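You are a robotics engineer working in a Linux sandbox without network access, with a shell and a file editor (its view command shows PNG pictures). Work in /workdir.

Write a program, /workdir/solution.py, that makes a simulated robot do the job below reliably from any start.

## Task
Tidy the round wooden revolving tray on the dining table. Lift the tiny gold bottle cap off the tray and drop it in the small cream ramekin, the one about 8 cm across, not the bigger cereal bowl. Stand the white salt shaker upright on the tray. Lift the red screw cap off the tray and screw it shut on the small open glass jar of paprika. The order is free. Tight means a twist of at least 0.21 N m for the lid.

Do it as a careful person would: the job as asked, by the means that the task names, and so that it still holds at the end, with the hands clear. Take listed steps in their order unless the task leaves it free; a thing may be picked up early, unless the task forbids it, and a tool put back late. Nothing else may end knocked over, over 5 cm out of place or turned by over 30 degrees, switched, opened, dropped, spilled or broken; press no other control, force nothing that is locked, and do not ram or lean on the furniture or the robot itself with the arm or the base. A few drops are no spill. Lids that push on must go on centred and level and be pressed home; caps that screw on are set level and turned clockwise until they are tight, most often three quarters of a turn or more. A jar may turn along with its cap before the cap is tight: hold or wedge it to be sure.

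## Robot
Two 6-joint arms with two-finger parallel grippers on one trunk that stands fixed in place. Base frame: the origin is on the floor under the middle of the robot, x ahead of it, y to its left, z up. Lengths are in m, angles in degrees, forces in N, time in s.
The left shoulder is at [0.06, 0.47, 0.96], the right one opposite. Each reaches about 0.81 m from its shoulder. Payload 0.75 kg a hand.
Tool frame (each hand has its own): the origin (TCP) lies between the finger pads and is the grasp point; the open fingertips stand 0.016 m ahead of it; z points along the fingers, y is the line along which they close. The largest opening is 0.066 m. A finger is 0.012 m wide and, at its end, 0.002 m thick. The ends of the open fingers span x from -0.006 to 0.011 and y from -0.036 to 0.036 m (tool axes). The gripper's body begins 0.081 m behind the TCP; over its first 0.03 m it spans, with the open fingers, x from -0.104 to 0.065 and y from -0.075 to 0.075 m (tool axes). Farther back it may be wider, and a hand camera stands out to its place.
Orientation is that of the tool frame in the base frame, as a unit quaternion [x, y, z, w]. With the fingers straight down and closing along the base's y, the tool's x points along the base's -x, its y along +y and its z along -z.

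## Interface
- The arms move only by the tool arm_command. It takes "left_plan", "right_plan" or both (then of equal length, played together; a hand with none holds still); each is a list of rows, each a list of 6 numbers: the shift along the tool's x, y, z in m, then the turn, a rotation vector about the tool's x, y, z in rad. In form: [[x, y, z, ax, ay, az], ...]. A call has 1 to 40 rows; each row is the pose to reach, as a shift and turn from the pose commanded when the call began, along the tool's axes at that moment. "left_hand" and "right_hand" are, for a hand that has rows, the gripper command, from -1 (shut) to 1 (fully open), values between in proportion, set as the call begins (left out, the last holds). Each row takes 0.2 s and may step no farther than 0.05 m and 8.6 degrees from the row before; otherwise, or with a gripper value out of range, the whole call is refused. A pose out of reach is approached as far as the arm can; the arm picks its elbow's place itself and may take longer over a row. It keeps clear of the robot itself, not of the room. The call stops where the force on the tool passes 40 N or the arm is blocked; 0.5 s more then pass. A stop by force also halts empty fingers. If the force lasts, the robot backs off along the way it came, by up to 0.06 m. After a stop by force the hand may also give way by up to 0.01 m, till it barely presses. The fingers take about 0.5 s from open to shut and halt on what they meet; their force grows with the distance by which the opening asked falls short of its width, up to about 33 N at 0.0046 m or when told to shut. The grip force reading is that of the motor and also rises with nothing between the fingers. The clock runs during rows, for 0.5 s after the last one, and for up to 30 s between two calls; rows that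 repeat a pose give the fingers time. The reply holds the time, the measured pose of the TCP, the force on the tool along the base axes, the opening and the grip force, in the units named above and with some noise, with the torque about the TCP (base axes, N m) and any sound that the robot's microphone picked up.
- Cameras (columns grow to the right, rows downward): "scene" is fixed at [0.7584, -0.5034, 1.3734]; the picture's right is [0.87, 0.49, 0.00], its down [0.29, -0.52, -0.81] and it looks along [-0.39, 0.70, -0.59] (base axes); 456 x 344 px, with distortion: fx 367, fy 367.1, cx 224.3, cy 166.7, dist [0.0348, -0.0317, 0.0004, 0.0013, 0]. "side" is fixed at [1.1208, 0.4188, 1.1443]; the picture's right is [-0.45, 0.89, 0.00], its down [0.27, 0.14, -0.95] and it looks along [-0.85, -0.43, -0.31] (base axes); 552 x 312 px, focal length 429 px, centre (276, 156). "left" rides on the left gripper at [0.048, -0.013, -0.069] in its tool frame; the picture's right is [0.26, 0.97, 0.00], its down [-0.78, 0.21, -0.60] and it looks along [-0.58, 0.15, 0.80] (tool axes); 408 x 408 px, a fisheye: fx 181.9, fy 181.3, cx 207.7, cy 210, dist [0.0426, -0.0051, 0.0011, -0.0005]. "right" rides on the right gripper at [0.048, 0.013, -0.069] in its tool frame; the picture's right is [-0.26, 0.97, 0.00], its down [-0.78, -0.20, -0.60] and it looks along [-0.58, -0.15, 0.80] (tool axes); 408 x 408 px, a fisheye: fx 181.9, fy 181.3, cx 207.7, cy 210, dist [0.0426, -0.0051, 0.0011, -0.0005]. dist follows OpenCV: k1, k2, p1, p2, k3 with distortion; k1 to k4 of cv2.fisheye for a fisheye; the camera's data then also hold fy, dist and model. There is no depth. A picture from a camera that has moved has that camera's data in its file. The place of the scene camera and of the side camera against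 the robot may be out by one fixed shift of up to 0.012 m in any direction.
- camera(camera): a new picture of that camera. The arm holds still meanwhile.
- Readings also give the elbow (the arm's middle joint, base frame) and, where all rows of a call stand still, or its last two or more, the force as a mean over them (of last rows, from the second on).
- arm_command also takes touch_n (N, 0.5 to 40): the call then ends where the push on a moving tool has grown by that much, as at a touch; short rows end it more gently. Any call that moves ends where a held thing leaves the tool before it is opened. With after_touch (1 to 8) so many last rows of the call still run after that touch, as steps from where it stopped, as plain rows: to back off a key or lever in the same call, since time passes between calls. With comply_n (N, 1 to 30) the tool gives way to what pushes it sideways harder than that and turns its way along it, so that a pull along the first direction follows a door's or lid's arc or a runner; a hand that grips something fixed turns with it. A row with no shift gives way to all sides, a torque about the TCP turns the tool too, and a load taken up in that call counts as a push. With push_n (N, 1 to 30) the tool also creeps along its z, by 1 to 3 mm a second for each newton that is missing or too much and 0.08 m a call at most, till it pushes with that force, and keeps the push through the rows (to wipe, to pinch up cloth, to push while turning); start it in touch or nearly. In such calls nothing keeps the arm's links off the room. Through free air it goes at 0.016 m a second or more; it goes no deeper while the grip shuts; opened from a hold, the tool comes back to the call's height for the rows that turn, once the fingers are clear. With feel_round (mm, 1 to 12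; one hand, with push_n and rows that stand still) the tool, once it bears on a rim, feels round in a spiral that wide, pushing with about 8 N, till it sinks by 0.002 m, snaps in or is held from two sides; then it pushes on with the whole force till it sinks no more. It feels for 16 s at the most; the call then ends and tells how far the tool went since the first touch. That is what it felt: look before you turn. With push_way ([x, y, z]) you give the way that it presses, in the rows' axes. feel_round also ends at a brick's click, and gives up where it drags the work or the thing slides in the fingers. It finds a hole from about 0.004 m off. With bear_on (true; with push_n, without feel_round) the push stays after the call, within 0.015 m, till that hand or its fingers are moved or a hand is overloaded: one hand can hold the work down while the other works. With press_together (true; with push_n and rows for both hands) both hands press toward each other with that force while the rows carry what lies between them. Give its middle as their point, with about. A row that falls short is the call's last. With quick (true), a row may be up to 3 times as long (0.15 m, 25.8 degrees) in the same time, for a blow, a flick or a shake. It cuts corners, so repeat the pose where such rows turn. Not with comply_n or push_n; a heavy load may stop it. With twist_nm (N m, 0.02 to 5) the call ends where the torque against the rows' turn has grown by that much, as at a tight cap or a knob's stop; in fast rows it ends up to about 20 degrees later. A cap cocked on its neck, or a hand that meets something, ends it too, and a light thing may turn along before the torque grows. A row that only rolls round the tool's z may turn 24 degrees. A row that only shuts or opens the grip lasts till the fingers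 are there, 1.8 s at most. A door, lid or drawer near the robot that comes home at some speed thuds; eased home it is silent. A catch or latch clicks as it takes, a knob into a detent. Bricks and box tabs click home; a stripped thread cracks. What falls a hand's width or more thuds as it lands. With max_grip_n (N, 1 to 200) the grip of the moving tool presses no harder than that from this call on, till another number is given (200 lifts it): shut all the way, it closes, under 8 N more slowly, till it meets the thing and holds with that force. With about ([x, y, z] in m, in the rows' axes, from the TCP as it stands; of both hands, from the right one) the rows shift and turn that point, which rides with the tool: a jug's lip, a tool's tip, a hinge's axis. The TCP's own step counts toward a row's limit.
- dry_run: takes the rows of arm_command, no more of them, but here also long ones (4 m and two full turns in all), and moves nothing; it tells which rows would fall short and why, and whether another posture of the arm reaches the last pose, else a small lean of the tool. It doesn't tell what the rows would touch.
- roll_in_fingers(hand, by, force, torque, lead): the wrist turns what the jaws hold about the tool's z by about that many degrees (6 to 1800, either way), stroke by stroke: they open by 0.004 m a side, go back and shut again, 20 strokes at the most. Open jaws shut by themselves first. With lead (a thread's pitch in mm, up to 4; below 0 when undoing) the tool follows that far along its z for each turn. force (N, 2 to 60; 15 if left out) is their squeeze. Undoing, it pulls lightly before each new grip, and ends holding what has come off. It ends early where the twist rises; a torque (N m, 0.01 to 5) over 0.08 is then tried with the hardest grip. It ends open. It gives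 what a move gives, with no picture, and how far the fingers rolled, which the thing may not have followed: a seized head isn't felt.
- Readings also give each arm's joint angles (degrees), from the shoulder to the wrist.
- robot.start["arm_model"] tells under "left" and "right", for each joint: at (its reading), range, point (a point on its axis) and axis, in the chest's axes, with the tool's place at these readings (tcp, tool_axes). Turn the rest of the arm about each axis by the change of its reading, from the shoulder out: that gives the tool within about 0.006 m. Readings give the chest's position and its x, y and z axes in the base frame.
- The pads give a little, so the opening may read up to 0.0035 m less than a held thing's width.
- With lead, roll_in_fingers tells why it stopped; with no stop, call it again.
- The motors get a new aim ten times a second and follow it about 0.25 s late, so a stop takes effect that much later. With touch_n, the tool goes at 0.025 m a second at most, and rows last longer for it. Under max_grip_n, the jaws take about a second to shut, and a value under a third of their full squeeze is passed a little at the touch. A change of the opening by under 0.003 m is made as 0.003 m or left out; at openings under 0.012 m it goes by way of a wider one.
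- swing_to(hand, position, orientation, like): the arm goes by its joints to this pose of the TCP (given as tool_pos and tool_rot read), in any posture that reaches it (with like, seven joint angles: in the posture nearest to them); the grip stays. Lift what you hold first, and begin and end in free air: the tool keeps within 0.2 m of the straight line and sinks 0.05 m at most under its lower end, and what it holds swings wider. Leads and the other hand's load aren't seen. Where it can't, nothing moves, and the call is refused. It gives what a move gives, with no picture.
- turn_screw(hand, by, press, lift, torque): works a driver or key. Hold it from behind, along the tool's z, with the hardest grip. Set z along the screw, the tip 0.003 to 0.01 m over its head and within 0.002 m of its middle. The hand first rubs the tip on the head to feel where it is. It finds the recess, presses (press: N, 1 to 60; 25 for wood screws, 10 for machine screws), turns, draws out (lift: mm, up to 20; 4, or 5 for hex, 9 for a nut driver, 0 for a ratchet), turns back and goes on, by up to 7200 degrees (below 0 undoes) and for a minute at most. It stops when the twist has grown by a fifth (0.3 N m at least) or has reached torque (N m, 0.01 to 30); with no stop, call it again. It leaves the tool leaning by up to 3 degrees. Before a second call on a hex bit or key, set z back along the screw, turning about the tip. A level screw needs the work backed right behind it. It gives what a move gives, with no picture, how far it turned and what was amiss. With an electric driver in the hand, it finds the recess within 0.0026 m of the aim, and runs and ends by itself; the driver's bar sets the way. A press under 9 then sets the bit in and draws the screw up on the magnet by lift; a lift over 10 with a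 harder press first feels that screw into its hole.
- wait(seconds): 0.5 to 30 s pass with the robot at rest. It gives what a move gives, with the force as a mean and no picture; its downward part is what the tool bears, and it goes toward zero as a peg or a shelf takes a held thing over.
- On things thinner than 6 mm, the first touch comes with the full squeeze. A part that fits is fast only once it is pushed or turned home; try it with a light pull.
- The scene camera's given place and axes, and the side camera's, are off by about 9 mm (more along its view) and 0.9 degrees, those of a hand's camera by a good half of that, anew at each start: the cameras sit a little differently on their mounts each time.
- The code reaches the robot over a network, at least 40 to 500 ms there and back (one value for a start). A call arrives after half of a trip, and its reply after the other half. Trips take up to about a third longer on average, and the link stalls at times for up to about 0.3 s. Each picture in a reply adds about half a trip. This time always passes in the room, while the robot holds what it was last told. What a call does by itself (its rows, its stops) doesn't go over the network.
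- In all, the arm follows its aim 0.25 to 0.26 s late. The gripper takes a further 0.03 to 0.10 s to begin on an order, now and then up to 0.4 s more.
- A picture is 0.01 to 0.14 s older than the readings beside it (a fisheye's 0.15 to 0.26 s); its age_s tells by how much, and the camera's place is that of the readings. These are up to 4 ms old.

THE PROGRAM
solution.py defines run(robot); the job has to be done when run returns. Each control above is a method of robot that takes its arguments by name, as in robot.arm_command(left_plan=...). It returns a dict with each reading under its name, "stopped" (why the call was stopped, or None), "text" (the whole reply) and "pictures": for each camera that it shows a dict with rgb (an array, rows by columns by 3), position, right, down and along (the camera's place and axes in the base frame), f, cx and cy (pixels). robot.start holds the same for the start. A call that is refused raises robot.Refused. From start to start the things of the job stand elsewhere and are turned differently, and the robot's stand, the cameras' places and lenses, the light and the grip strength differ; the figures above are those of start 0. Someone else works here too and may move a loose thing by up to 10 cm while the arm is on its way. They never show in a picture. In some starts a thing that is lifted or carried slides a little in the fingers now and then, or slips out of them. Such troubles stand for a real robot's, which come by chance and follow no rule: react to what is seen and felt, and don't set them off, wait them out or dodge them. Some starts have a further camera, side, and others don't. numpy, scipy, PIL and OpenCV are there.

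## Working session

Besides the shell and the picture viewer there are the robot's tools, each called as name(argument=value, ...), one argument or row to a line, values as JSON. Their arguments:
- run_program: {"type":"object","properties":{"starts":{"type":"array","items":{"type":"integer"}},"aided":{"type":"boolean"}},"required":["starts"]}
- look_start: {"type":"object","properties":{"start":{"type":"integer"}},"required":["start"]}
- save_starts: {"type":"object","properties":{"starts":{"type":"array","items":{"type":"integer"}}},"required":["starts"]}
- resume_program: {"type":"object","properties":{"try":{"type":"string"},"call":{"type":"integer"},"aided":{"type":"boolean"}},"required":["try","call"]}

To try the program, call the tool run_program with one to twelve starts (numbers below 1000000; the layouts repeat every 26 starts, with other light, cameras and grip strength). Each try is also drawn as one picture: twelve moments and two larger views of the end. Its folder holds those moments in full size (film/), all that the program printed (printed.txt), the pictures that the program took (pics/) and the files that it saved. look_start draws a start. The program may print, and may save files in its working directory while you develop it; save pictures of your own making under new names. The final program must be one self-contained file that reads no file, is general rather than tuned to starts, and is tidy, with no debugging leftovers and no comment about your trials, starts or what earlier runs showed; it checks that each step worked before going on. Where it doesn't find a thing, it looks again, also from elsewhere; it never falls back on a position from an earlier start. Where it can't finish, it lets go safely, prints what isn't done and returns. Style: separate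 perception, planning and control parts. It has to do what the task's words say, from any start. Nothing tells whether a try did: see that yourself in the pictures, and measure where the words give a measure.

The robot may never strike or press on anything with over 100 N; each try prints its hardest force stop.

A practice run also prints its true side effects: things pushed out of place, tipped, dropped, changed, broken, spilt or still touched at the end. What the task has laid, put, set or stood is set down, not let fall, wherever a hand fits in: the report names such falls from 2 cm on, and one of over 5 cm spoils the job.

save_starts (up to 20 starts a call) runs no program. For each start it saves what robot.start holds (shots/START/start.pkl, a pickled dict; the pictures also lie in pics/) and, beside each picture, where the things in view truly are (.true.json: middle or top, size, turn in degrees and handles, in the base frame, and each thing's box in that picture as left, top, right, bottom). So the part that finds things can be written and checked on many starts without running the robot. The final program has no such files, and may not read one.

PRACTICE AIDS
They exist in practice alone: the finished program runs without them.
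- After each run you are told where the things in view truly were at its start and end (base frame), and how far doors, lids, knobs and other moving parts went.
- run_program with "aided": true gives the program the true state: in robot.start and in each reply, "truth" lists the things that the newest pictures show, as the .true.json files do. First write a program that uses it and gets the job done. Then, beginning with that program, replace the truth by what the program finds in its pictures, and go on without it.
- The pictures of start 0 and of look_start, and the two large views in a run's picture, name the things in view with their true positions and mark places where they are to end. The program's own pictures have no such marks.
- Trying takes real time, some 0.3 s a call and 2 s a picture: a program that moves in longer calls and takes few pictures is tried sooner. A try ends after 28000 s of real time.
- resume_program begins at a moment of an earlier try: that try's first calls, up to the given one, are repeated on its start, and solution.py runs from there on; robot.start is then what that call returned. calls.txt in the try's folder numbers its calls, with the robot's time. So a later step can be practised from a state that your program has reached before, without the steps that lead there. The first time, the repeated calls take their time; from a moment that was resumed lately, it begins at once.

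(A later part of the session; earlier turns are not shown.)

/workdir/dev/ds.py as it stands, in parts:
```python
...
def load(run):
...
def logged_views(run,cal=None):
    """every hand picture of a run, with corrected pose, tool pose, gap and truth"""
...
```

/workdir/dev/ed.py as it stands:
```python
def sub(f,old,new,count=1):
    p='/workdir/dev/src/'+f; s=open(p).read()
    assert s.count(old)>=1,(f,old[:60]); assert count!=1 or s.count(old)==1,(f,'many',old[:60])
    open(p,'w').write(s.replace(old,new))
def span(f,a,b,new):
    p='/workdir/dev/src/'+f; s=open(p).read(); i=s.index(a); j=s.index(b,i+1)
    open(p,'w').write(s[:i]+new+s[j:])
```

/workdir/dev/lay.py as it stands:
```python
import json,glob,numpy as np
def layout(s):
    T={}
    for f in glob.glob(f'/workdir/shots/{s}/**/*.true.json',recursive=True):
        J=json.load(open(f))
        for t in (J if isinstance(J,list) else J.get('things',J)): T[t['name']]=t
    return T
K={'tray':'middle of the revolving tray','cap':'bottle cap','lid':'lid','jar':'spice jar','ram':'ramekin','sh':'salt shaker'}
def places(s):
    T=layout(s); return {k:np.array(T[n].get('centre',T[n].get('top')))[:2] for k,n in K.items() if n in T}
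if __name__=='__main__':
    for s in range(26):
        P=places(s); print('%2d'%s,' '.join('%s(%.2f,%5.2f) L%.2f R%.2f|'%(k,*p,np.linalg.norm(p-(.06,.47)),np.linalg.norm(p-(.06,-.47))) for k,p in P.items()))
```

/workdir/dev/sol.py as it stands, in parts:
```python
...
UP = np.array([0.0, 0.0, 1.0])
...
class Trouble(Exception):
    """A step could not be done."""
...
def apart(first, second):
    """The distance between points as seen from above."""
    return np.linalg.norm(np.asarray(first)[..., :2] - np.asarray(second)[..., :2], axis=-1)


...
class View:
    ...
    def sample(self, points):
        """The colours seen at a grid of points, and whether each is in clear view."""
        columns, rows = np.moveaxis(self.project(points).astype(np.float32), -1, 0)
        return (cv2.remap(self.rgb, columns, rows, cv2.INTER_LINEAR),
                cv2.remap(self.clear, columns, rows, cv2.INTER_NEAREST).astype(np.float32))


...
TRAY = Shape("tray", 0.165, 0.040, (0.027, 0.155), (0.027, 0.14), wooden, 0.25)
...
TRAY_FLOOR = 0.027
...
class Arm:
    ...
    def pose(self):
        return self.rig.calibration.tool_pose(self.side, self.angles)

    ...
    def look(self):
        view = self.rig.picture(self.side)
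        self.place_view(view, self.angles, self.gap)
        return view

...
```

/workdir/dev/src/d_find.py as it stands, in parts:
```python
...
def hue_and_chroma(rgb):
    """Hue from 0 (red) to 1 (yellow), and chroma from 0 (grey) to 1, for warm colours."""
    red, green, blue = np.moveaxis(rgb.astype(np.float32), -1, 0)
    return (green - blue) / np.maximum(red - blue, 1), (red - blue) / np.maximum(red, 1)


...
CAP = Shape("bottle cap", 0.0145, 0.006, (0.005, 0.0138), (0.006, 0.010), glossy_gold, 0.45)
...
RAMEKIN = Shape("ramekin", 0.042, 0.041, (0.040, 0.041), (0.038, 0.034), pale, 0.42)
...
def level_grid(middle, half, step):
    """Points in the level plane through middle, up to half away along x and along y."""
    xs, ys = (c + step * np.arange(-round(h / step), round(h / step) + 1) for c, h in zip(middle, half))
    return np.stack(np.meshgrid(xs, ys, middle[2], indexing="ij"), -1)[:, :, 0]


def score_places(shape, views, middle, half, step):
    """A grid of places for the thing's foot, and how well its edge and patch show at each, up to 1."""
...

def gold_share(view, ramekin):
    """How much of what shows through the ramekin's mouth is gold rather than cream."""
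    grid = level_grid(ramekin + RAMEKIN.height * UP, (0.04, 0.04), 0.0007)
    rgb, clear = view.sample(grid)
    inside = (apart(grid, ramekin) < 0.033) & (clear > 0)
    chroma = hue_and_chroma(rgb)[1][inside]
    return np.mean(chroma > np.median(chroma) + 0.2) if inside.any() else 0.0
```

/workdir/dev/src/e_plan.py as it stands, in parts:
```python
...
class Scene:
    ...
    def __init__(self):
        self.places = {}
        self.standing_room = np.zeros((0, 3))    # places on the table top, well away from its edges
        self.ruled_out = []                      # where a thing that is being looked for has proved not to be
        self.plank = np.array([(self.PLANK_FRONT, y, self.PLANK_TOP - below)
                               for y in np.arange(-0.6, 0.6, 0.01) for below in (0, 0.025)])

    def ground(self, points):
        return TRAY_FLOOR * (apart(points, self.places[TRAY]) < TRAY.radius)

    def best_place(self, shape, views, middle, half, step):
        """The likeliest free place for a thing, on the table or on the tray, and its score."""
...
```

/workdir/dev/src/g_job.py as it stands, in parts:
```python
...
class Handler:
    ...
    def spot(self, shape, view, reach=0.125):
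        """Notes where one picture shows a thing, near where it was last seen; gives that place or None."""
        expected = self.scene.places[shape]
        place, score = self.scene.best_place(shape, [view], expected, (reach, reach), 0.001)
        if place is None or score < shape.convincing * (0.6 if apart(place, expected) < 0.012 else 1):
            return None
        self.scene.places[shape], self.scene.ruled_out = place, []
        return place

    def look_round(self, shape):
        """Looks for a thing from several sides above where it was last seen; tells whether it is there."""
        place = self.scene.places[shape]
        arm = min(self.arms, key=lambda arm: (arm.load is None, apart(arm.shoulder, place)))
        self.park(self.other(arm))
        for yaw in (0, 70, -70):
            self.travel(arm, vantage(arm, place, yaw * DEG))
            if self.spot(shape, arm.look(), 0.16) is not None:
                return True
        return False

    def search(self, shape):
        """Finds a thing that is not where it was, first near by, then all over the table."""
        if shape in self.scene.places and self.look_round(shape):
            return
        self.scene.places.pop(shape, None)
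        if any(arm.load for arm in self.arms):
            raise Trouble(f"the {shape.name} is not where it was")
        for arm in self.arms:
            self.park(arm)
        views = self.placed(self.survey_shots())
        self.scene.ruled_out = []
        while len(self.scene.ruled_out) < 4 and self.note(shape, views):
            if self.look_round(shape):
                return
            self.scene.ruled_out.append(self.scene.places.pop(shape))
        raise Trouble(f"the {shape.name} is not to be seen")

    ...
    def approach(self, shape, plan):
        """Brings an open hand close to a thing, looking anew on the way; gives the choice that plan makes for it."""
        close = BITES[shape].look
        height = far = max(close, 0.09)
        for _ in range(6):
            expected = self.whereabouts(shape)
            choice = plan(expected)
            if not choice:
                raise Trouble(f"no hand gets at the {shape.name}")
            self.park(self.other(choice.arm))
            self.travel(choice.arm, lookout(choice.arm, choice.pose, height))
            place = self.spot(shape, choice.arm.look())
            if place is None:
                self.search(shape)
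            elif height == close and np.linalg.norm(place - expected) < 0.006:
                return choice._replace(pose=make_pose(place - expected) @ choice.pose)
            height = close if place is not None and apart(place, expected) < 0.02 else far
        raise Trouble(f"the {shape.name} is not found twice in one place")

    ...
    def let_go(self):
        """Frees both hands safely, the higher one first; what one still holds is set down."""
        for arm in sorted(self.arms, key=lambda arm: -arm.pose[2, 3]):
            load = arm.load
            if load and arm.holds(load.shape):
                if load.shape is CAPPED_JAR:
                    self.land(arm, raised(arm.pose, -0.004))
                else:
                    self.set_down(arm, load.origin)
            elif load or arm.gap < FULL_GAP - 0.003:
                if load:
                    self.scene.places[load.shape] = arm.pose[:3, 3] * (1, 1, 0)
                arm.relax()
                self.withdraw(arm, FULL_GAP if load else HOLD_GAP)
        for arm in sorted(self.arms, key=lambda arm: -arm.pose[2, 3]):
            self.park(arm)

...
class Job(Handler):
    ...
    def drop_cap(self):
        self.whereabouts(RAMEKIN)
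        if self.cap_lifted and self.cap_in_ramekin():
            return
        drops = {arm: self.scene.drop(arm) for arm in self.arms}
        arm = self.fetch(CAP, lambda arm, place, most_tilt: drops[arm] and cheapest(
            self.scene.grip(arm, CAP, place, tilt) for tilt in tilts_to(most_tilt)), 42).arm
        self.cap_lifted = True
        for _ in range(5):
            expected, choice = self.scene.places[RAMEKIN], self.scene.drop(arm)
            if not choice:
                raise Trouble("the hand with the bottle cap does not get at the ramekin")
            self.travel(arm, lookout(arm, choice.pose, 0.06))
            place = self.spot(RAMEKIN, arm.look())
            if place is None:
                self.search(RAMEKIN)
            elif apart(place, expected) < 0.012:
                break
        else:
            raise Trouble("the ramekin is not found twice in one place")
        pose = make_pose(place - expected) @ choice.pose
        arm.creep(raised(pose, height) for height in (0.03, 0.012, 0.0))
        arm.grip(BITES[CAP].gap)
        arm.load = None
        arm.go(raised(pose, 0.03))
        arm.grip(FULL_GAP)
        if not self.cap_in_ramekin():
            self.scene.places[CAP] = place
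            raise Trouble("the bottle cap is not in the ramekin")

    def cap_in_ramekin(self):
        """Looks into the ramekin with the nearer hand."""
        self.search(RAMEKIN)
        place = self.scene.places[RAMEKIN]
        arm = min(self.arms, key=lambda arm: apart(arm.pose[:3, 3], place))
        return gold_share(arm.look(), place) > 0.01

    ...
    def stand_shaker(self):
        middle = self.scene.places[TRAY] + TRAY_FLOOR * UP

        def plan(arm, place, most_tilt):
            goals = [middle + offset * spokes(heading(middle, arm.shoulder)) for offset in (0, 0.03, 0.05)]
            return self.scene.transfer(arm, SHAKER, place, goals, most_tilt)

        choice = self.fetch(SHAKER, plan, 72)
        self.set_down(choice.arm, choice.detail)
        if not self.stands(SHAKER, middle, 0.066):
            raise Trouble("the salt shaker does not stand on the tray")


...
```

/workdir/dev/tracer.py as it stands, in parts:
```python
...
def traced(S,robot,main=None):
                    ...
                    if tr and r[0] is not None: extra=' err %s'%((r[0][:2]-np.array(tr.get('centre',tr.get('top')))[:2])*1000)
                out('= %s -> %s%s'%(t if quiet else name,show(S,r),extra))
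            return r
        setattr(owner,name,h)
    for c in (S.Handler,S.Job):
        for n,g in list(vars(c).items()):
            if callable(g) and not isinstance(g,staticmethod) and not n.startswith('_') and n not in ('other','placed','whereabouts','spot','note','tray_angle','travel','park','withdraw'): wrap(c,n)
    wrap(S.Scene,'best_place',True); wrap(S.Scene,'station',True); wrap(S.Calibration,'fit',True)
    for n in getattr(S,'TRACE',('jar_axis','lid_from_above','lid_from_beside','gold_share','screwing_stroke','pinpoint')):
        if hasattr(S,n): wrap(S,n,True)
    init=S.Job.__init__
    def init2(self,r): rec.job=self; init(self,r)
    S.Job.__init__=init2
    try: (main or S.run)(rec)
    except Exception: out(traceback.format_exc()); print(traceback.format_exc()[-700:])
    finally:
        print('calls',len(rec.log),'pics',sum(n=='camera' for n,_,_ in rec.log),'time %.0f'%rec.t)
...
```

```bash
cd /workdir/dev; cat > /tmp/e.py <<'E'
from ed import *
s=open('src/d_find.py').read(); i=s.index('def gold_share')
open('src/d_find.py','w').write(s[:i]+'''def cap_shows_in(view, ramekin):
    """Whether the bottle cap shows in the ramekin: by its gold or, where glare makes it white, by its outline."""
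    grid = level_grid(ramekin + RAMEKIN.height * UP, (0.04, 0.04), 0.0007)
    rgb, clear = view.sample(grid)
    chroma = hue_and_chroma(rgb)[1][(apart(grid, ramekin) < 0.033) & (clear > 0)]
    gold = len(chroma) and np.mean(chroma > np.median(chroma) + 0.2) > 0.02
    return bool(gold or score_places(CAP, [view], ramekin + 0.006 * UP, (0.018, 0.018), 0.001)[1].max() > 0.5)


''')
sub('g_job.py','return gold_share(arm.look(), place) > 0.01','return cap_shows_in(arm.look(), place)')
E
PYTHONPATH=/workdir/dev:$PYTHONPATH python3 /tmp/e.py; sed -i "s/'gold_share'/'cap_shows_in'/" tracer.py; ./build.sh; cat tl.py; python3 tl.py 032_start119 "middle of the revolving tray" | head -30; ./tr.sh 032_start119 100 155 140
```

```text
import pickle,sys,numpy as np
D=pickle.load(open(f'/workdir/runs/{sys.argv[1]}/log.pkl','rb'))
names=sys.argv[2:]
last={}
for i,(n,kw,r) in enumerate(D['log']):
    for t in r.get('truth') or []:
        if any(x in t['name'] for x in names):
            p=np.array(t.get('centre',t.get('top')))*1000; k=t['name']; tu=t.get('turn',t.get('turned',t.get('turn_deg')))
            if k not in last or np.linalg.norm(p-last[k][0])>1.5 or (tu is not None and abs(tu-last[k][1])>3):
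                print(i,'%.0fs'%r.get('time',0),k,p.round(1),tu); last[k]=(p,tu)
0 0s middle of the revolving tray [462. 174. 777.] None
125 176s middle of the revolving tray [457. 170. 777.] None
137 192s middle of the revolving tray [456. 168. 777.] None
145 200s middle of the revolving tray [455. 166. 777.] None
147 201s middle of the revolving tray [455. 164. 777.] None
151 205s middle of the revolving tray [456. 162. 777.] None
[100 141.2s] arm2 {h: -1.0} l p[255.3 234.6 64.2] t-0 y-0 l0 F[5 -2 9] T0.08 g41.4 
= pick -> Choice(0 left t0 y-0)
[101 142.4s] arm3 l p[254.8 234.6 70. ] t-1 y-0 l0 F[-1 1 -11] T-0.04 g41.4 
[102 144.6s] arm8 l p[270. 191.1 70.1] t-0 y3 l1 F[-8 11 0] T-0.01 g41.4 
> land(left P[269.9 190.7 64.2])
[103 145.6s] arm2 l p[270.2 191.1 67.7] t-1 y2 l0 F[0 -3 5] T-0.04 g41.4 
[104 146.6s] arm2 l p[270.3 190.9 64.4] t-1 y2 l0 F[1 -4 4] T-0.04 g41.4 
[105 147.6s] arm2 l p[270.4 191. 64.1] t-1 y2 l0 F[0 -2 13] T-0.07 g41.4 
[106 148.5s] arm2 l p[270.6 191. 64.1] t-0 y2 l0 F[-1 -3 19] T-0.08 g41.4 
[107 149.3s] arm1 l p[270.4 191.4 64.1] t-1 y2 l0 F[-3 4 -5] T0.06 g41.4 
[108 151.3s] arm2 {h: 1.0} l p[270.9 191.8 63.9] t-1 y2 l0 F[2 -2 0] T0.02 g65.7 
[109 153.2s] arm6 l p[270.8 191. 124.8] t-0 y2 l0 F[1 1 -9] T0.02 g65.7 
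= station(20) -> Choice(26 right t85 y20)
> flank_jar(Choice(26 right t85 y20))
[110 155.6s] arm4 l p[270. 190.7 145.2] t-0 y2 l0 F[0 1 -10] T-0.03 g65.7 
[111 158.4s] arm11 l p[312.5 454.8 333.5] t1 y0 l-1 F[0 -1 -7] T-0.05 g65.7 
[112 159.5s] arm3 l p[308.6 466.4 331.1] t0 y0 l-1 F[11 -1 7] T-0.04 g65.7 
[113 161.6s] swi {'hand': 'right'} r p[532.2 -239.6 281.7] t49 y-0 l-10 F[-12 -9 -2] T-0.06 g66.1 
[114 163.7s] swi {'hand': 'right'} r p[275.2 117. 214.7] t84 y22 l0 F[-8 -13 4] T-0.06 g66.1 
[115 164.9s] arm2 {h: 0.82} r p[273.9 118. 214.9] t84 y22 l0 F[-5 -10 4] T0.06 g60.0 
[116 166.9s] arm7 r p[275.6 118.3 109.7] t84 y22 l0 F[-6 -12 8] T0.04 g60.0 
= lid_from_beside([270.6 190.3 89.5]) -> [0. 5. -2.]
[118 168.8s] arm4 r p[275.9 147.8 92.9] t85 y21 l0 F[-6 -17 7] T0.10 g60.0 
= lid_from_beside([270.6 190.3 89.5]) -> [2.5 -9. -3.5]
[120 170.5s] arm3 r p[272.5 156.6 88.1] t85 y21 l0 F[-7 -15 8] T-0.09 g60.0 
[121 171.7s] arm3 r p[272.1 170.6 78.2] t85 y20 l-0 F[-7 -17 9] T0.09 g60.0 
[122 172.9s] arm3 r p[272.7 181.4 71.1] t85 y20 l0 F[-7 -19 9] T0.00 g60.0 
[123 174.1s] arm3 r p[272.2 189.8 66.6] t85 y20 l0 F[-7 -20 9] T-0.02 g60.0 
= flank_jar -> True
[124 174.8s] arm1 r p[272.1 189.7 66.5] t85 y20 l-0 F[-4 -8 6] T0.05 g60.0 
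[125 176.5s] arm2 {h: -1.0} r p[274.1 189.5 67.4] t85 y20 l0 F[-2 -7 5] T0.03 g42.9 
= hold_jar -> right
> screw(left right)
= screwing_stroke(left [270.6 190.3 0. ] right) -> (2.793 -2.793)
[126 180.4s] arm16 l p[270.1 188.2 152.8] t0 y161 l0 F[-7 9 -1] T0.03 g65.7 
[127 181.6s] arm3 l p[272.1 188.7 150.3] t0 y160 l-0 F[4 -8 2] T0.05 g65.7 
[128 182.6s] arm2 {h: 0.64} l p[271.6 189.5 149.3] t0 y160 l-0 F[4 -6 1] T0.03 g53.6 
> grip_lid_on_jar(left 2.793)
[130 184.1s] arm4 l p[279.1 194.5 125.5] t1 y160 l0 F[1 -3 6] T-0.04 g53.6 
[131 185.3s] arm3 l p[279.2 195.3 117. ] t0 y160 l-0 F[2 -2 7] T-0.12 g53.6 
[132 186.5s] arm3 l p[278.2 194.7 107.7] t0 y160 l0 F[-2 3 4] T0.08 g53.6 
[133 187.7s] arm2 {h: -1.0} l p[277.9 194.5 107.4] t0 y160 l0 F[5 -6 12] T-0.04 g38.0 
[134 188.6s] arm1 l p[277.7 194.1 107.1] t-0 y160 l0 F[0 2 12] T-0.08 g38.0 
[135 189.5s] arm2 l p[277.8 193.4 106.6] t-0 y145 l0 F[0 -1 9] T0.00 g38.0 
[136 190.5s] arm2 l p[277.7 193.3 106.2] t-0 y129 l-0 F[-1 -1 11] T0.04 g38.0 
[137 191.5s] arm2 l p[278. 193.1 106.1] t-0 y113 l-0 F[0 0 11] T0.07 g38.0 
[138 192.5s] arm2 l p[278.3 192.8 105.9] t-0 y97 l-0 F[-1 0 10] T0.08 g38.0 
[139 193.4s] arm2 l p[278.7 192.2 105.8] t-0 y81 l-1 F[1 -1 10] T0.10 g38.0 
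[140 194.4s] arm2 l p[278.5 191.6 105.7] t0 y65 l-1 F[-3 2 7] T0.08 g38.0 
[141 195.4s] arm2 l p[278.1 191.2 105.2] t0 y49 l-1 F[-4 4 3] T0.04 g37.6 
[142 196.6s] arm2 l p[277.3 190.2 105. ] t0 y33 l-1 F[-2 0 5] T0.03 g37.6 
[143 197.6s] arm2 l p[276.2 189.1 104.7] t1 y18 l-1 F[0 -5 8] T0.03 g37.6 
[144 198.6s] arm2 l p[275.5 188.6 104.6] t1 y2 l-1 F[0 -6 6] T0.01 g37.6 
[145 199.5s] arm2 l p[274.6 188.1 104.3] t1 y-14 l-1 F[-2 -6 7] T0.08 g37.2 
[146 200.5s] arm2 l p[273.3 188. 104.1] t1 y-29 l-1 F[-2 -7 8] T0.33 g37.2 
[147 201.3s] arm1 l p[272.9 188. 103.9] t1 y-35 l-1 F[-3 -5 8] T0.24 g37.2 
[148 202.1s] arm1 l p[272.2 188.1 103.7] t1 y-42 l-1 F[-2 -6 9] T0.22 g37.2 
[149 202.8s] arm1 l p[271.9 188.3 103.6] t1 y-47 l-1 F[-6 -1 7] T0.20 g37.2 
[150 203.8s] arm2 l p[271.4 188.9 103.4] t1 y-64 l-0 F[-7 -2 8] T0.08 g37.6 
[151 204.8s] arm2 l p[270.9 189.6 102.9] t1 y-80 l-0 F[-3 -6 12] T0.25 g37.6 
[152 205.6s] arm1 l p[270.9 190. 102.7] t1 y-86 l-0 F[-3 -5 13] T0.30 g37.6 
[153 206.4s] arm1 l p[271.3 190.3 102.5] t1 y-91 l-0 F[-5 -2 12] T0.44 g37.6 
> let_go()
[154 207.2s] arm1 l p[271.3 190.4 102.5] t1 y-91 l-0 F[-2 1 3] T0.00 g37.6 
[155 208.3s] arm2 {h: 0.82} l p[271.5 190.5 102.5] t1 y-92 l-0 F[0 1 1] T0.06 g59.7 
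```

```bash
cd /workdir/dev; cat > /tmp/v.py <<'E'
from ds import *
import glob,time
runs=sorted(r.split('/')[-1] for r in glob.glob('/workdir/runs/03[23]_*') if '.' not in r.split('/')[-1])
for run in runs:
    V=logged_views(run); D=pickle.load(open(f'/workdir/runs/{run}/log.pkl','rb')); T=D['places']['tray']
    o=[]
    for v in V[22:]:
        if apart(v.tool[:3,3],T)<0.07 and v.tool[2,3]>0.15:
            t=time.time(); g,s=score_places(TRAY,[v],T,(.06,.06),.001); p=g.reshape(-1,3)[s.argmax()]
            o.append((v.call,((p-T)[:2]*1000).round(),round(float(s.max()),2)))
    tr=np.array(V[-1].truth['middle of the revolving tray']['top'])
    print(run,'survey err',((T-tr)[:2]*1000).round(),o[-3:])
E
PYTHONPATH=/workdir/dev:$PYTHONPATH python3 /tmp/v.py | sed 's/array//g'; cat plantest.py
```

```text
032_start104 survey err [ 2. -4.] [(227, ([ 3., -3.]), 0.32)]
032_start108 survey err [1. 7.] [(252, ([ 1., -3.]), 0.47)]
032_start109 survey err [6. 2.] [(238, ([ 1., -4.]), 0.31)]
032_start116 survey err [10. -5.] [(261, ([ 2., -1.]), 0.37)]
032_start117 survey err [2. 2.] [(246, ([ 3., -2.]), 0.43)]
032_start118 survey err [-3. -2.] [(193, ([-2.,  1.]), 0.49), (328, ([-4., -2.]), 0.43)]
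032_start119 survey err [13. 14.] [(261, ([-6., -9.]), 0.41)]
032_start120 survey err [-2. -1.] [(253, ([2., 0.]), 0.32)]
033_start118 survey err [-5. -2.] [(259, ([ 1., -3.]), 0.43)]
033_start133 survey err [2. 7.] [(263, ([-5., -8.]), 0.32)]
033_start135 survey err [4. 0.] [(250, ([ 2., -3.]), 0.39)]
033_start137 survey err [1. 1.] [(211, ([0., 1.]), 0.39)]
033_start138 survey err [4. 3.] [(227, ([ 2., -1.]), 0.43)]
033_start139 survey err [ 1. -1.] [(277, ([ 3., -1.]), 0.41)]
033_start141 survey err [1. 0.] [(318, ([-1.,  4.]), 0.46)]
033_start148 survey err [ 4. -2.] [(235, ([ 1., -3.]), 0.41)]
033_start149 survey err [-2. -2.] [(285, ([ 1., -1.]), 0.42)]
033_start150 survey err [ 4. -1.] [(268, ([0., 3.]), 0.39)]
033_start154 survey err [2. 1.] [(215, ([-2.,  4.]), 0.46)]
033_start155 survey err [ 4. -4.] [(213, ([0., 3.]), 0.41)]
import sys,time; sys.path.insert(0,'/workdir/dev')
from ds import *
from lay import places
class Fake: Refused=Exception
def on_table(s,p,tray,m):
    if s in (1,3,6,13,16,19): return (p[...,0]>0.26+m)&(p[...,1]<0.125-m)
    return ((p-tray)@np.array([-0.707,-0.707,0])<0.195-m)
def job_for(s):
    r=Fake(); r.start=pickle.load(open(f'/workdir/shots/{s}/start.pkl','rb')); j=Job(r); P=places(s)
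    for k,sh,z in (('tray',TRAY,0),('cap',CAP,TRAY_FLOOR),('lid',LID,TRAY_FLOOR),('jar',JAR,0),('ram',RAMEKIN,0),('sh',SHAKER,0)): j.scene.places[sh]=np.r_[P[k],z]
    for a in j.arms: a.eye=np.array([0.048,-0.013 if a.side=='left' else 0.013,-0.069])
    g=level_grid(Scene.MIDDLE,Scene.HALF,0.01).reshape(-1,3); j.scene.standing_room=g[on_table(s%26,g,j.scene.places[TRAY],0.033)]
    return j
def d(c):
    if not c: return 'NONE'
    s=stance(c.arm,c.pose); return '%s t%2.0f y%4.0f c%2.0f'%(c.arm.side[0],s[3]/DEG,s[4]/DEG,c.cost)
class Held:
    def __init__(s,c): s.pose=c.pose; s.side=c.arm.side; s.gap=0.041
if __name__=='__main__':
  for s in map(int,sys.argv[2:]) if sys.argv[2:] else range(26):
    t=time.time(); j=job_for(s); S=j.scene; jar=S.places[JAR]; o=[]
    if 'l' in sys.argv[1]:
        c=cheapest(S.lid_transfer(a,S.places[LID],39) for a in j.arms); o.append('lid '+d(c))
        a=c.arm; seat=S.grip(a,LID,jar+JAR.height*UP,stance(a,c.pose)[3]); o.append('seat '+d(seat)); ov=S.overlook(a,jar,seat.pose); o.append('ov %s'%(None if ov is None else round(np.linalg.norm(between(ov,seat.pose)[3:])/DEG)))
    del S.places[LID]; del S.places[JAR]; S.places[CAPPED_JAR]=jar
    if 'j' in sys.argv[1]:
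        c=S.station(j.arms,12); o.append('hold '+d(c)); spot=jar if c.detail is None else c.detail
        o.append('room %2.0f'%(1000*S.room(c.arm,[c.pose],HOLD_GAP,CAPPED_JAR)[0])+' q2 %.1f sp%2.0f'%(c.arm.posture_for(c.pose)[1]/DEG,1000*spare_reach(c.arm,c.pose)))
        o.append('stroke %4.0f %4.0f'%tuple(np.array(screwing_stroke(j.other(c.arm),spot,Held(c)))/DEG))
        if c.detail is not None: o.append('(%.2f %.2f) %3.0fmm '%(*spot[:2],1000*apart(spot,jar))+d(cheapest(S.shift(a,jar,spot) for a in j.arms)))
    if 'c' in sys.argv[1]:
        dr={a:S.drop(a) for a in j.arms}; c=cheapest(S.grip(a,CAP,S.places[CAP],t) for a in j.arms if dr[a] for t in tilts_to(42)); o.append('cap '+d(c)); x=dr[c.arm] if c else cheapest(dr.values()); o.append('drop '+d(x)+' z%.0f'%(1000*carry(x.pose,0.013*UP)[2]))
    del S.places[CAP]
    if 's' in sys.argv[1]:
        mid=S.places[TRAY]+TRAY_FLOOR*UP
        c=cheapest(S.transfer(a,SHAKER,S.places[SHAKER],[mid+off*spokes(heading(mid,a.shoulder)) for off in (0,.03,.055)],72) for a in j.arms); o.append('sh '+d(c)+(' o%.0f'%(1000*apart(c.detail,mid)) if c else ''))
    print('%2d'%s,'|'.join(o),'%.0fs'%(time.time()-t))
```

```bash
cd /workdir/dev; cat > /tmp/e.py <<'E'
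from ed import *
sub('e_plan.py','''        self.places = {}
''','''        self.places = {}
        self.guesses = {}                        # where to look first for things whose places are in doubt
''')
sub('e_plan.py','''    def ground(self, points):
''','''    def lose(self, shape, guess):
        self.places.pop(shape, None)
        self.guesses[shape] = np.r_[guess[:2], self.ground(guess)]

    def last_seen(self, shape):
        return self.places.get(shape, self.guesses.get(shape))

    def ground(self, points):
''')
sub('g_job.py','''        expected = self.scene.places[shape]
        place, score = self.scene.best_place(shape, [view], expected''','''        expected = self.scene.last_seen(shape)
        place, score = self.scene.best_place(shape, [view], expected''')
sub('g_job.py','''        place = self.scene.places[shape]
        arm = min(self.arms, key=lambda arm: (arm.load is None''','''        place = self.scene.last_seen(shape)
        arm = min(self.arms, key=lambda arm: (arm.load is None''')
sub('g_job.py','''        if shape in self.scene.places and self.look_round(shape):
            return
''','''        if self.scene.last_seen(shape) is not None and self.look_round(shape):
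            return
''')
sub('g_job.py','''            if not choice:
                raise Trouble(f"no hand gets at the {shape.name}")
''','''            if not choice:
                self.scene.lose(shape, expected)
                raise Trouble(f"no hand gets at the {shape.name}")
''')
sub('g_job.py','''                    self.scene.places[load.shape] = arm.pose[:3, 3] * (1, 1, 0)
''','''                    self.scene.lose(load.shape, arm.pose[:3, 3])
''')
sub('g_job.py','''            self.scene.places[CAP] = place
''','''            self.scene.lose(CAP, place)
''')
sub('g_job.py','''        middle = self.scene.places[TRAY] + TRAY_FLOOR * UP

''','''        self.look_round(TRAY)
        middle = self.scene.places[TRAY] + TRAY_FLOOR * UP

''')
sub('g_job.py','for offset in (0, 0.03, 0.05)]','for offset in (0, 0.025, 0.04, 0.05)]')
E
PYTHONPATH=/workdir/dev:$PYTHONPATH python3 /tmp/e.py; ./build.sh; sed -i 's/(0,.03,.055)/(0,.025,.04,.05)/' plantest.py; python3 plantest.py s | tr '\n' ';'; grep -l "left the tool\|slipped\|shifted" /workdir/runs/*/trace.txt /workdir/runs/*/printed.txt 2>/dev/null
```

```text
 0 sh r t45 y  40 c69 o25 0s; 1 sh r t 0 y  -0 c 0 o0 0s; 2 sh r t42 y  -0 c52 o40 0s; 3 sh r t 0 y  -0 c 0 o0 0s; 4 sh r t39 y  -0 c49 o40 0s; 5 sh r t39 y  35 c51 o40 0s; 6 sh r t 0 y  -0 c 0 o0 0s; 7 sh r t42 y  -0 c52 o40 0s; 8 sh r t39 y  -0 c49 o40 0s; 9 sh r t42 y -25 c53 o40 0s;10 sh r t45 y -30 c62 o50 1s;11 sh r t69 y  15 c106 o50 0s;12 sh r t42 y  45 c54 o40 0s;13 sh r t 0 y  -0 c 0 o0 0s;14 sh r t39 y  -0 c49 o40 0s;15 sh l t39 y  -0 c41 o0 0s;16 sh r t 0 y  -0 c 0 o0 0s;17 sh r t45 y  50 c52 o25 0s;18 sh r t39 y  15 c50 o40 0s;19 sh r t 0 y  40 c 2 o0 0s;20 sh r t39 y -20 c55 o50 0s;21 sh l t33 y  -0 c34 o0 0s;22 sh r t45 y -35 c57 o40 0s;23 sh r t45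 y -20 c56 o40 0s;24 sh r t45 y -20 c56 o40 0s;25 sh r t42 y -15 c53 o40 0s;/workdir/runs/020_start3/trace.txt
/workdir/runs/026_start17/trace.txt
/workdir/runs/026_start21/trace.txt
/workdir/runs/032_start108/trace.txt
/workdir/runs/020_start3/printed.txt
/workdir/runs/026_start17/printed.txt
/workdir/runs/026_start21/printed.txt
/workdir/runs/032_start108/printed.txt
```

```bash
cd /workdir; for r in 020_start3 026_start17 026_start21 032_start108; do echo == $r; grep -h -B4 -A1 "left the tool\|slipped\|shifted" runs/$r/trace.txt | sed -E 's/^ +//; s/ +/ /g' | cut -c1-170 | head -12; done
```

```text
== 020_start3
[84 125.2s] arm2 {'right_hand': -1.0} r p[340.2 -53.3 65.4] t0 y30 l0 F[-1 -3 7] T0.08 g41.6 
= pick -> Choice(30 right t0 y30)
> hand_over(right)
> travel(right P[398.1 -96.9 136. ])
[85 128.6s] arm5 r p[340. -52.3 125.9] t0 y29 l0 F[6 8 3] T0.03 g0.0 STOP stopped in row 5 (right hand): the held thing left the tool; the commanded pose is now the 
TROUBLE in travel(right P[398.1 -96.9 136. ]): a move was stopped (stopped in row 5 (right hand): the held thing left the tool; the commanded pose is now the measured one
> let_go()
--
[160 224.5s] arm2 {'right_hand': -1.0} r p[ 316.5 -494. 59.3] t0 y-0 l1 F[ 5 0 11] T0.18 g30.6 
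= pick -> Choice(0 right t0 y-0)
> set_down(right [ 456. -220. 27.])
> travel(right P[ 456. -220. 116.3])
== 026_start17
[193 282.3s] arm2 l p[467.7 95.8 41.2] t-0 y15 l0 F[ 12 -12 11] T0.16 g42.8 
[194 283.4s] arm2 {'left_hand': -1.0} l p[466.1 94.4 43. ] t0 y15 l-0 F[-3 1 10] T0.07 g22.3 
= pick -> Choice(11 left t0 y15)
> travel(left P[340. 352. 109.])
[195 285.4s] arm4 l p[465. 94.8 72.3] t0 y15 l0 F[-2 2 0] T-0.01 g0.0 STOP stopped in row 4 (left hand): the held thing left the tool; the commanded pose is now the 
TROUBLE in travel(left P[340. 352. 109.]): a move was stopped (stopped in row 4 (left hand): the held thing left the tool; the commanded pose is now the measured one)
> let_go()
== 026_start21
= pick -> Choice(38 left t36 y0)
> set_down(left [470. 242. 27.])
> travel(left P[469.5 243.1 116.1])
[165 246.5s] arm5 l p[533.4 -26.6 112.3] t35 y0 l0 F[ 0 1 -10] T0.10 g30.7 
[166 249.3s] arm15 l p[512.4 137.7 123.5] t36 y-20 l0 F[-3 0 0] T-0.04 g0.0 STOP stopped in row 9 (left hand): the held thing left the tool; the commanded pose is now the
TROUBLE in travel(left P[469.5 243.1 116.1]): a move was stopped (stopped in row 9 (left hand): the held thing left the tool; the commanded pose is now the measured one)
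> let_go()
== 032_start108
= pick -> Choice(49 right t39 y0)
= fetch -> Choice(49 right t39 y0)
> set_down(right [519.1 54.4 27. ])
[216 292.3s] arm4 r p[ 630.8 -164.5 71.7] t38 y1 l-0 F[ 1 2 -10] T0.01 g29.8 
[217 294.5s] arm6 r p[ 613.9 -110.6 121.1] t39 y0 l-0 F[-5 -2 0] T0.04 g0.0 STOP stopped in row 6 (right hand): the held thing left the tool; the commanded pose is now th
TROUBLE in set_down(right [519.1 54.4 27. ]): a move was stopped (stopped in row 6 (right hand): the held thing left the tool; the commanded pose is now the measured one)
> let_go()
```

run_program(
  starts=[156,157,158,160,162,166,168,169,170,171,172,173],
  aided=true,
)

```text
start 156: the program ran to its end; ended at 364 s after 237 calls; force stops 0; side effects: none; picture: runs/034_start156/film.png
truly, at the start (base frame, m): bottle cap middle [0.661, 0.12, 0.78], turned 167.0 degrees; ramekin middle [0.332, 0.31, 0.77], turned 108.0 degrees; salt shaker middle [0.643, -0.132, 0.791], turned 64.0 degrees; middle of the revolving tray top [0.582, 0.054, 0.777], turned 45.0 degrees; spice jar middle [0.383, 0.087, 0.8], turned 165.0 degrees; lid middle [0.497, 0.069, 0.786], turned 45.0 degrees; revolving tray top middle [0.582, 0.054, 0.772], turned to -0.0 degrees (shut 0.0, open 360.0)
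truly, at the end (base frame, m): bottle cap middle [0.331, 0.311, 0.759], turned -175.0 degrees; ramekin middle [0.332, 0.31, 0.77], turned 108.0 degrees; salt shaker middle [0.566, 0.029, 0.818], turned 78.0 degrees; middle of the revolving tray top [0.582, 0.054, 0.777], turned 44.0 degrees; spice jar middle [0.384, 0.086, 0.8], turned 165.0 degrees
truly, parts that move: revolving tray top turns from 0 (shut) to 360 (open) degrees: -0 at the start, -0.8 to 0.1 on the way, -0.7 at the end
calls 238 pics 45 time 364

start 157: the program ran to its end; ended at 379 s after 264 calls; force stops 0; side effects: none; picture: runs/034_start157/film.png
truly, at the start (base frame, m): bottle cap middle [0.479, -0.226, 0.78], turned 80.0 degrees; ramekin middle [0.593, 0.075, 0.77], turned -78.0 degrees; salt shaker middle [0.425, -0.412, 0.791], turned -17.0 degrees; middle of the revolving tray top [0.45, -0.194, 0.777], turned 0.0 degrees; spice jar middle [0.318, 0.059, 0.8], turned 132.0 degrees; revolving tray top middle [0.45, -0.194, 0.772], turned to -0.0 degrees (shut 0.0, open 360.0); lid middle [0.4, -0.124, 0.786], turned 0.0 degrees; sugar tin lid middle [0.7, -0.484, 0.831], turned 0.0 degrees; sugar tin middle [0.7, -0.484, 0.787], turned 0.0 degrees; mug middle [0.413, -0.696, 0.796], turned -160.0 degrees
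truly, at the end (base frame, m): bottle cap middle [0.595, 0.076, 0.759], turned 172.0 degrees; ramekin middle [0.593, 0.075, 0.77], turned -78.0 degrees; salt shaker middle [0.453, -0.194, 0.818], turned 8.0 degrees; middle of the revolving tray top [0.45, -0.194, 0.777], turned 2.0 degrees; spice jar middle [0.32, 0.061, 0.8], turned 130.0 degrees; mug middle [0.413, -0.696, 0.796], turned -160.0 degrees; revolving tray top middle [0.45, -0.194, 0.772], turned to 2.1 degrees (shut 0.0, open 360.0)
truly, parts that move: revolving tray top turns from 0 (shut) to 360 (open) degrees: -0 at the start, -2.9 to 2.8 on the way, 2.1 at the end
calls 265 pics 45 time 379

start 158: the program ran to its end; ended at 415 s after 307 calls; force stops 0; side effects: none; picture: runs/034_start158/film.png
truly, at the start (base frame, m): bottle cap middle [0.508, 0.201, 0.78], turned 140.0 degrees; ramekin middle [0.39, 0.361, 0.77], turned 111.0 degrees; salt shaker middle [0.604, -0.108, 0.791], turned -63.0 degrees; middle of the revolving tray top [0.503, 0.134, 0.777], turned 45.0 degrees; spice jar middle [0.227, 0.334, 0.8], turned 21.0 degrees; lid middle [0.418, 0.148, 0.786], turned 45.0 degrees; revolving tray top middle [0.503, 0.134, 0.772], turned to -0.0 degrees (shut 0.0, open 360.0); blue dish cloth middle [0.621, 0.438, 0.751], its own corners [[0.843, 0.448, 0.751], [0.62, 0.652, 0.752], [0.41, 0.432, 0.751], [0.633, 0.227, 0.751]], 100% lying open
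truly, at the end (base frame, m): bottle cap middle [0.392, 0.361, 0.759], turned 151.0 degrees; ramekin middle [0.39, 0.361, 0.77], turned 111.0 degrees; salt shaker middle [0.478, 0.107, 0.818], turned -26.0 degrees; middle of the revolving tray top [0.503, 0.133, 0.777], turned 42.0 degrees; spice jar middle [0.227, 0.335, 0.8], turned 20.0 degrees; lid middle [0.227, 0.335, 0.845], turned 145.0 degrees
truly, parts that move: revolving tray top turns from 0 (shut) to 360 (open) degrees: -0 at the start, -3 to 0.1 on the way, -3 at the end
calls 308 pics 55 time 415

start 160: the program ran to its end; ended at 357 s after 243 calls; force stops 0; side effects: none; picture: runs/034_start160/film.png
truly, at the start (base frame, m): bottle cap middle [0.593, 0.192, 0.78], turned -130.0 degrees; ramekin middle [0.387, 0.329, 0.77], turned -159.0 degrees; salt shaker middle [0.626, -0.173, 0.791], turned -161.0 degrees; middle of the revolving tray top [0.551, 0.085, 0.777], turned 45.0 degrees; spice jar middle [0.322, 0.145, 0.8], turned -2.0 degrees; lid middle [0.466, 0.1, 0.786], turned 45.0 degrees; revolving tray top middle [0.551, 0.085, 0.772], turned to -0.0 degrees (shut 0.0, open 360.0)
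truly, at the end (base frame, m): bottle cap middle [0.389, 0.328, 0.759], turned 170.0 degrees; ramekin middle [0.387, 0.329, 0.77], turned -159.0 degrees; salt shaker middle [0.526, 0.053, 0.818], turned -141.0 degrees; middle of the revolving tray top [0.551, 0.085, 0.777], turned 44.0 degrees; spice jar middle [0.322, 0.146, 0.8], turned -2.0 degrees; lid middle [0.322, 0.146, 0.845], turned 135.0 degrees
truly, parts that move: revolving tray top turns from 0 (shut) to 360 (open) degrees: -0 at the start, -1.2 to 0.3 on the way, -1 at the end
calls 244 pics 44 time 356

start 162: the program ran to its end; ended at 430 s after 297 calls; force stops 0; side effects: none; picture: runs/034_start162/film.png
truly, at the start (base frame, m): bottle cap middle [0.405, -0.269, 0.78], turned 30.0 degrees; ramekin middle [0.434, 0.075, 0.77], turned -170.0 degrees; salt shaker middle [0.436, -0.476, 0.791], turned -126.0 degrees; middle of the revolving tray top [0.45, -0.238, 0.777], turned 0.0 degrees; spice jar middle [0.501, -0.018, 0.8], turned 68.0 degrees; lid middle [0.4, -0.168, 0.786], turned 0.0 degrees; revolving tray top middle [0.45, -0.238, 0.772], turned to -0.0 degrees (shut 0.0, open 360.0)
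truly, at the end (base frame, m): bottle cap middle [0.437, 0.076, 0.759], turned 10.0 degrees; ramekin middle [0.434, 0.075, 0.77], turned -170.0 degrees; salt shaker middle [0.454, -0.237, 0.818], turned -95.0 degrees; middle of the revolving tray top [0.45, -0.238, 0.777], turned 0.0 degrees; spice jar middle [0.504, -0.014, 0.8], turned 64.0 degrees; mug middle [0.413, -0.696, 0.796], turned -160.0 degrees; revolving tray top middle [0.45, -0.238, 0.772], turned to -0.2 degrees (shut 0.0, open 360.0)
truly, parts that move: revolving tray top turns from 0 (shut) to 360 (open) degrees: -0 at the start, -2.4 to 0.3 on the way, -0.2 at the end
calls 298 pics 57 time 430

start 166: the program ran to its end; ended at 509 s after 323 calls; force stops 0; side effects: salt shaker tipped; salt shaker was dropped, not set down; salt shaker was let fall 7 cm into its place; picture: runs/034_start166/film.png
truly, at the start (base frame, m): bottle cap middle [0.414, 0.113, 0.78], turned -63.0 degrees; ramekin middle [0.337, 0.393, 0.77], turned 47.0 degrees; salt shaker middle [0.542, -0.068, 0.791], turned -60.0 degrees; middle of the revolving tray top [0.436, 0.201, 0.777], turned 45.0 degrees; spice jar middle [0.285, 0.315, 0.8], turned -52.0 degrees; lid middle [0.351, 0.215, 0.786], turned 45.0 degrees; revolving tray top middle [0.436, 0.201, 0.772], turned to -0.0 degrees (shut 0.0, open 360.0); blue dish cloth middle [0.621, 0.438, 0.751], its own corners [[0.843, 0.448, 0.751], [0.62, 0.652, 0.752], [0.41, 0.432, 0.751], [0.633, 0.227, 0.751]], 100% lying open
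truly, at the end (base frame, m): bottle cap middle [0.34, 0.393, 0.759], turned -43.0 degrees; ramekin middle [0.337, 0.393, 0.77], turned 47.0 degrees; salt shaker middle [0.592, 0.014, 0.768], turned -90.0 degrees; middle of the revolving tray top [0.44, 0.198, 0.777], turned 48.0 degrees; spice jar middle [0.283, 0.313, 0.8], turned -60.0 degrees; lid middle [0.283, 0.313, 0.845], turned 149.0 degrees; revolving tray top middle [0.44, 0.198, 0.772], turned to 3.0 degrees (shut 0.0, open 360.0)
truly, parts that move: revolving tray top turns from 0 (shut) to 360 (open) degrees: -0 at the start, -0 to 6.1 on the way, 3 at the end
[239] T: a move was stopped (stopped in row 7 (right hand): the held thing left the tool; the commanded pose is now the measured one)
[261] T: the salt shaker is no longer before the fingers
[276] T: the salt shaker is no longer before the fingers
[289] T: the salt shaker is no longer before the fingers
[304] T: the salt shaker is no longer before the fingers
[320] T: the salt shaker is no longer before the fingers
Not done: the salt shaker does not stand on the tray, because the salt shaker is no longer before the fingers.
calls 324 pics 74 time 509

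start 168: the program ran to its end; ended at 433 s after 259 calls; force stops 0; side effects: none; picture: runs/034_start168/film.png
truly, at the start (base frame, m): bottle cap middle [0.561, 0.039, 0.78], turned -176.0 degrees; ramekin middle [0.297, 0.351, 0.77], turned 48.0 degrees; salt shaker middle [0.561, -0.062, 0.791], turned 6.0 degrees; middle of the revolving tray top [0.51, 0.126, 0.777], turned 45.0 degrees; spice jar middle [0.252, 0.235, 0.8], turned -36.0 degrees; lid middle [0.425, 0.141, 0.786], turned 45.0 degrees; revolving tray top middle [0.51, 0.126, 0.772], turned to -0.0 degrees (shut 0.0, open 360.0); blue dish cloth middle [0.621, 0.438, 0.751], its own corners [[0.843, 0.448, 0.751], [0.62, 0.652, 0.752], [0.41, 0.432, 0.751], [0.633, 0.227, 0.751]], 100% lying open
truly, at the end (base frame, m): bottle cap middle [0.296, 0.352, 0.759], turned -167.0 degrees; ramekin middle [0.297, 0.351, 0.77], turned 48.0 degrees; salt shaker middle [0.488, 0.094, 0.818], turned -26.0 degrees; middle of the revolving tray top [0.51, 0.126, 0.777], turned 46.0 degrees; spice jar middle [0.253, 0.235, 0.8], turned -36.0 degrees; lid middle [0.253, 0.235, 0.845], turned 136.0 degrees
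truly, parts that move: revolving tray top turns from 0 (shut) to 360 (open) degrees: -0 at the start, -0 to 0.7 on the way, 0.7 at the end
calls 260 pics 50 time 433

start 169: the program ran to its end; ended at 317 s after 228 calls; force stops 0; side effects: none; picture: runs/034_start169/film.png
truly, at the start (base frame, m): bottle cap middle [0.484, -0.126, 0.78], turned 178.0 degrees; ramekin middle [0.537, 0.039, 0.77], turned 119.0 degrees; salt shaker middle [0.422, -0.445, 0.791], turned 103.0 degrees; middle of the revolving tray top [0.45, -0.202, 0.777], turned 0.0 degrees; spice jar middle [0.412, 0.068, 0.8], turned -151.0 degrees; lid middle [0.4, -0.132, 0.786], turned 0.0 degrees; revolving tray top middle [0.45, -0.202, 0.772], turned to -0.0 degrees (shut 0.0, open 360.0); sugar tin lid middle [0.7, -0.492, 0.831], turned 0.0 degrees; sugar tin middle [0.7, -0.492, 0.787], turned 0.0 degrees; mug middle [0.413, -0.696, 0.796], turned -160.0 degrees
truly, at the end (base frame, m): bottle cap middle [0.541, 0.04, 0.759], turned -147.0 degrees; ramekin middle [0.537, 0.039, 0.77], turned 119.0 degrees; salt shaker middle [0.454, -0.201, 0.818], turned 134.0 degrees; middle of the revolving tray top [0.45, -0.202, 0.777], turned -2.0 degrees; spice jar middle [0.425, 0.061, 0.8], turned -161.0 degrees; mug middle [0.413, -0.696, 0.796], turned -160.0 degrees; revolving tray top middle [0.45, -0.202, 0.772], turned to -2.2 degrees (shut 0.0, open 360.0)
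truly, parts that move: revolving tray top turns from 0 (shut) to 360 (open) degrees: -0 at the start, -2.3 to -0 on the way, -2.2 at the end
calls 229 pics 43 time 317

start 170: the program ran to its end; ended at 349 s after 242 calls; force stops 0; side effects: none; picture: runs/034_start170/film.png
truly, at the start (base frame, m): bottle cap middle [0.569, 0.09, 0.78], turned 102.0 degrees; ramekin middle [0.354, 0.314, 0.77], turned 88.0 degrees; salt shaker middle [0.629, -0.2, 0.791], turned -28.0 degrees; middle of the revolving tray top [0.593, 0.044, 0.777], turned 45.0 degrees; spice jar middle [0.332, 0.106, 0.8], turned -146.0 degrees; lid middle [0.508, 0.058, 0.786], turned 45.0 degrees; revolving tray top middle [0.593, 0.044, 0.772], turned to -0.0 degrees (shut 0.0, open 360.0)
truly, at the end (base frame, m): bottle cap middle [0.349, 0.315, 0.759], turned 132.0 degrees; ramekin middle [0.354, 0.314, 0.77], turned 88.0 degrees; salt shaker middle [0.564, 0.015, 0.818], turned -9.0 degrees; middle of the revolving tray top [0.593, 0.044, 0.777], turned 49.0 degrees; spice jar middle [0.333, 0.107, 0.8], turned -147.0 degrees; lid middle [0.333, 0.107, 0.845], turned 136.0 degrees
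truly, parts that move: revolving tray top turns from 0 (shut) to 360 (open) degrees: -0 at the start, -0 to 4.9 on the way, 4.5 at the end
calls 243 pics 46 time 349

start 171: the program ran to its end; ended at 385 s after 282 calls; force stops 0; side effects: none; picture: runs/034_start171/film.png
truly, at the start (base frame, m): bottle cap middle [0.508, 0.124, 0.78], turned 132.0 degrees; ramekin middle [0.307, 0.324, 0.77], turned 137.0 degrees; salt shaker middle [0.585, 0.011, 0.791], turned -92.0 degrees; middle of the revolving tray top [0.462, 0.174, 0.777], turned 45.0 degrees; spice jar middle [0.251, 0.231, 0.8], turned -59.0 degrees; lid middle [0.378, 0.188, 0.786], turned 45.0 degrees; revolving tray top middle [0.462, 0.174, 0.772], turned to -0.0 degrees (shut 0.0, open 360.0); blue dish cloth middle [0.656, 0.403, 0.751], its own corners [[0.878, 0.412, 0.751], [0.655, 0.617, 0.752], [0.445, 0.396, 0.751], [0.669, 0.192, 0.751]], 100% lying open
truly, at the end (base frame, m): bottle cap middle [0.309, 0.322, 0.759], turned 145.0 degrees; ramekin middle [0.307, 0.324, 0.77], turned 137.0 degrees; salt shaker middle [0.444, 0.142, 0.818], turned -77.0 degrees; middle of the revolving tray top [0.462, 0.174, 0.777], turned 51.0 degrees; spice jar middle [0.253, 0.233, 0.8], turned -61.0 degrees; lid middle [0.253, 0.233, 0.845], turned 134.0 degrees
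truly, parts that move: revolving tray top turns from 0 (shut) to 360 (open) degrees: -0 at the start, -0 to 5.9 on the way, 5.7 at the end
[238] T: the fingers missed the salt shaker
calls 283 pics 57 time 385

start 172: the program ran to its end; ended at 344 s after 249 calls; force stops 0; side effects: none; picture: runs/034_start172/film.png
truly, at the start (base frame, m): bottle cap middle [0.512, -0.139, 0.78], turned -155.0 degrees; ramekin middle [0.399, 0.044, 0.77], turned 180.0 degrees; salt shaker middle [0.325, -0.449, 0.791], turned -136.0 degrees; middle of the revolving tray top [0.45, -0.209, 0.777], turned 0.0 degrees; spice jar middle [0.31, -0.006, 0.8], turned 139.0 degrees; lid middle [0.4, -0.139, 0.786], turned 0.0 degrees; revolving tray top middle [0.45, -0.209, 0.772], turned to -0.0 degrees (shut 0.0, open 360.0); sugar tin lid middle [0.7, -0.499, 0.831], turned 0.0 degrees; sugar tin middle [0.7, -0.499, 0.787], turned 0.0 degrees; mug middle [0.413, -0.696, 0.796], turned -160.0 degrees
truly, at the end (base frame, m): bottle cap middle [0.398, 0.046, 0.759], turned -133.0 degrees; ramekin middle [0.399, 0.044, 0.77], turned 180.0 degrees; salt shaker middle [0.446, -0.239, 0.818], turned -94.0 degrees; middle of the revolving tray top [0.45, -0.209, 0.777], turned -7.0 degrees; spice jar middle [0.308, -0.006, 0.8], turned 137.0 degrees; mug middle [0.413, -0.696, 0.796], turned -160.0 degrees; revolving tray top middle [0.45, -0.209, 0.772], turned to -6.7 degrees (shut 0.0, open 360.0)
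truly, parts that move: revolving tray top turns from 0 (shut) to 360 (open) degrees: -0 at the start, -6.7 to -0 on the way, -6.7 at the end
calls 250 pics 46 time 344

start 173: the program ran to its end; ended at 422 s after 272 calls; force stops 0; side effects: none; picture: runs/034_start173/film.png
truly, at the start (base frame, m): bottle cap middle [0.615, -0.065, 0.78], turned 32.0 degrees; ramekin middle [0.344, 0.356, 0.77], turned -169.0 degrees; salt shaker middle [0.626, -0.145, 0.791], turned 140.0 degrees; middle of the revolving tray top [0.589, 0.047, 0.777], turned 45.0 degrees; spice jar middle [0.29, 0.188, 0.8], turned 37.0 degrees; lid middle [0.504, 0.061, 0.786], turned 45.0 degrees; revolving tray top middle [0.589, 0.047, 0.772], turned to -0.0 degrees (shut 0.0, open 360.0)
truly, at the end (base frame, m): bottle cap middle [0.341, 0.359, 0.759], turned 34.0 degrees; ramekin middle [0.344, 0.356, 0.77], turned -169.0 degrees; salt shaker middle [0.582, 0.024, 0.818], turned 103.0 degrees; middle of the revolving tray top [0.589, 0.047, 0.777], turned 51.0 degrees; spice jar middle [0.289, 0.188, 0.8], turned 38.0 degrees; lid middle [0.289, 0.188, 0.845], turned 130.0 degrees; blue dish cloth middle [0.621, 0.438, 0.751], its own corners [[0.843, 0.448, 0.751], [0.62, 0.652, 0.752], [0.41, 0.432, 0.751], [0.633, 0.227, 0.751]], 100% lying open
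truly, parts that move: revolving tray top turns from 0 (shut) to 360 (open) degrees: -0 at the start, -79.7 to 6.3 on the way, 6.3 at the end
[151] T: no hand gets at the bottle cap
[159] T: no hand gets at the bottle cap
[167] T: no hand gets at the bottle cap
calls 273 pics 49 time 422
```

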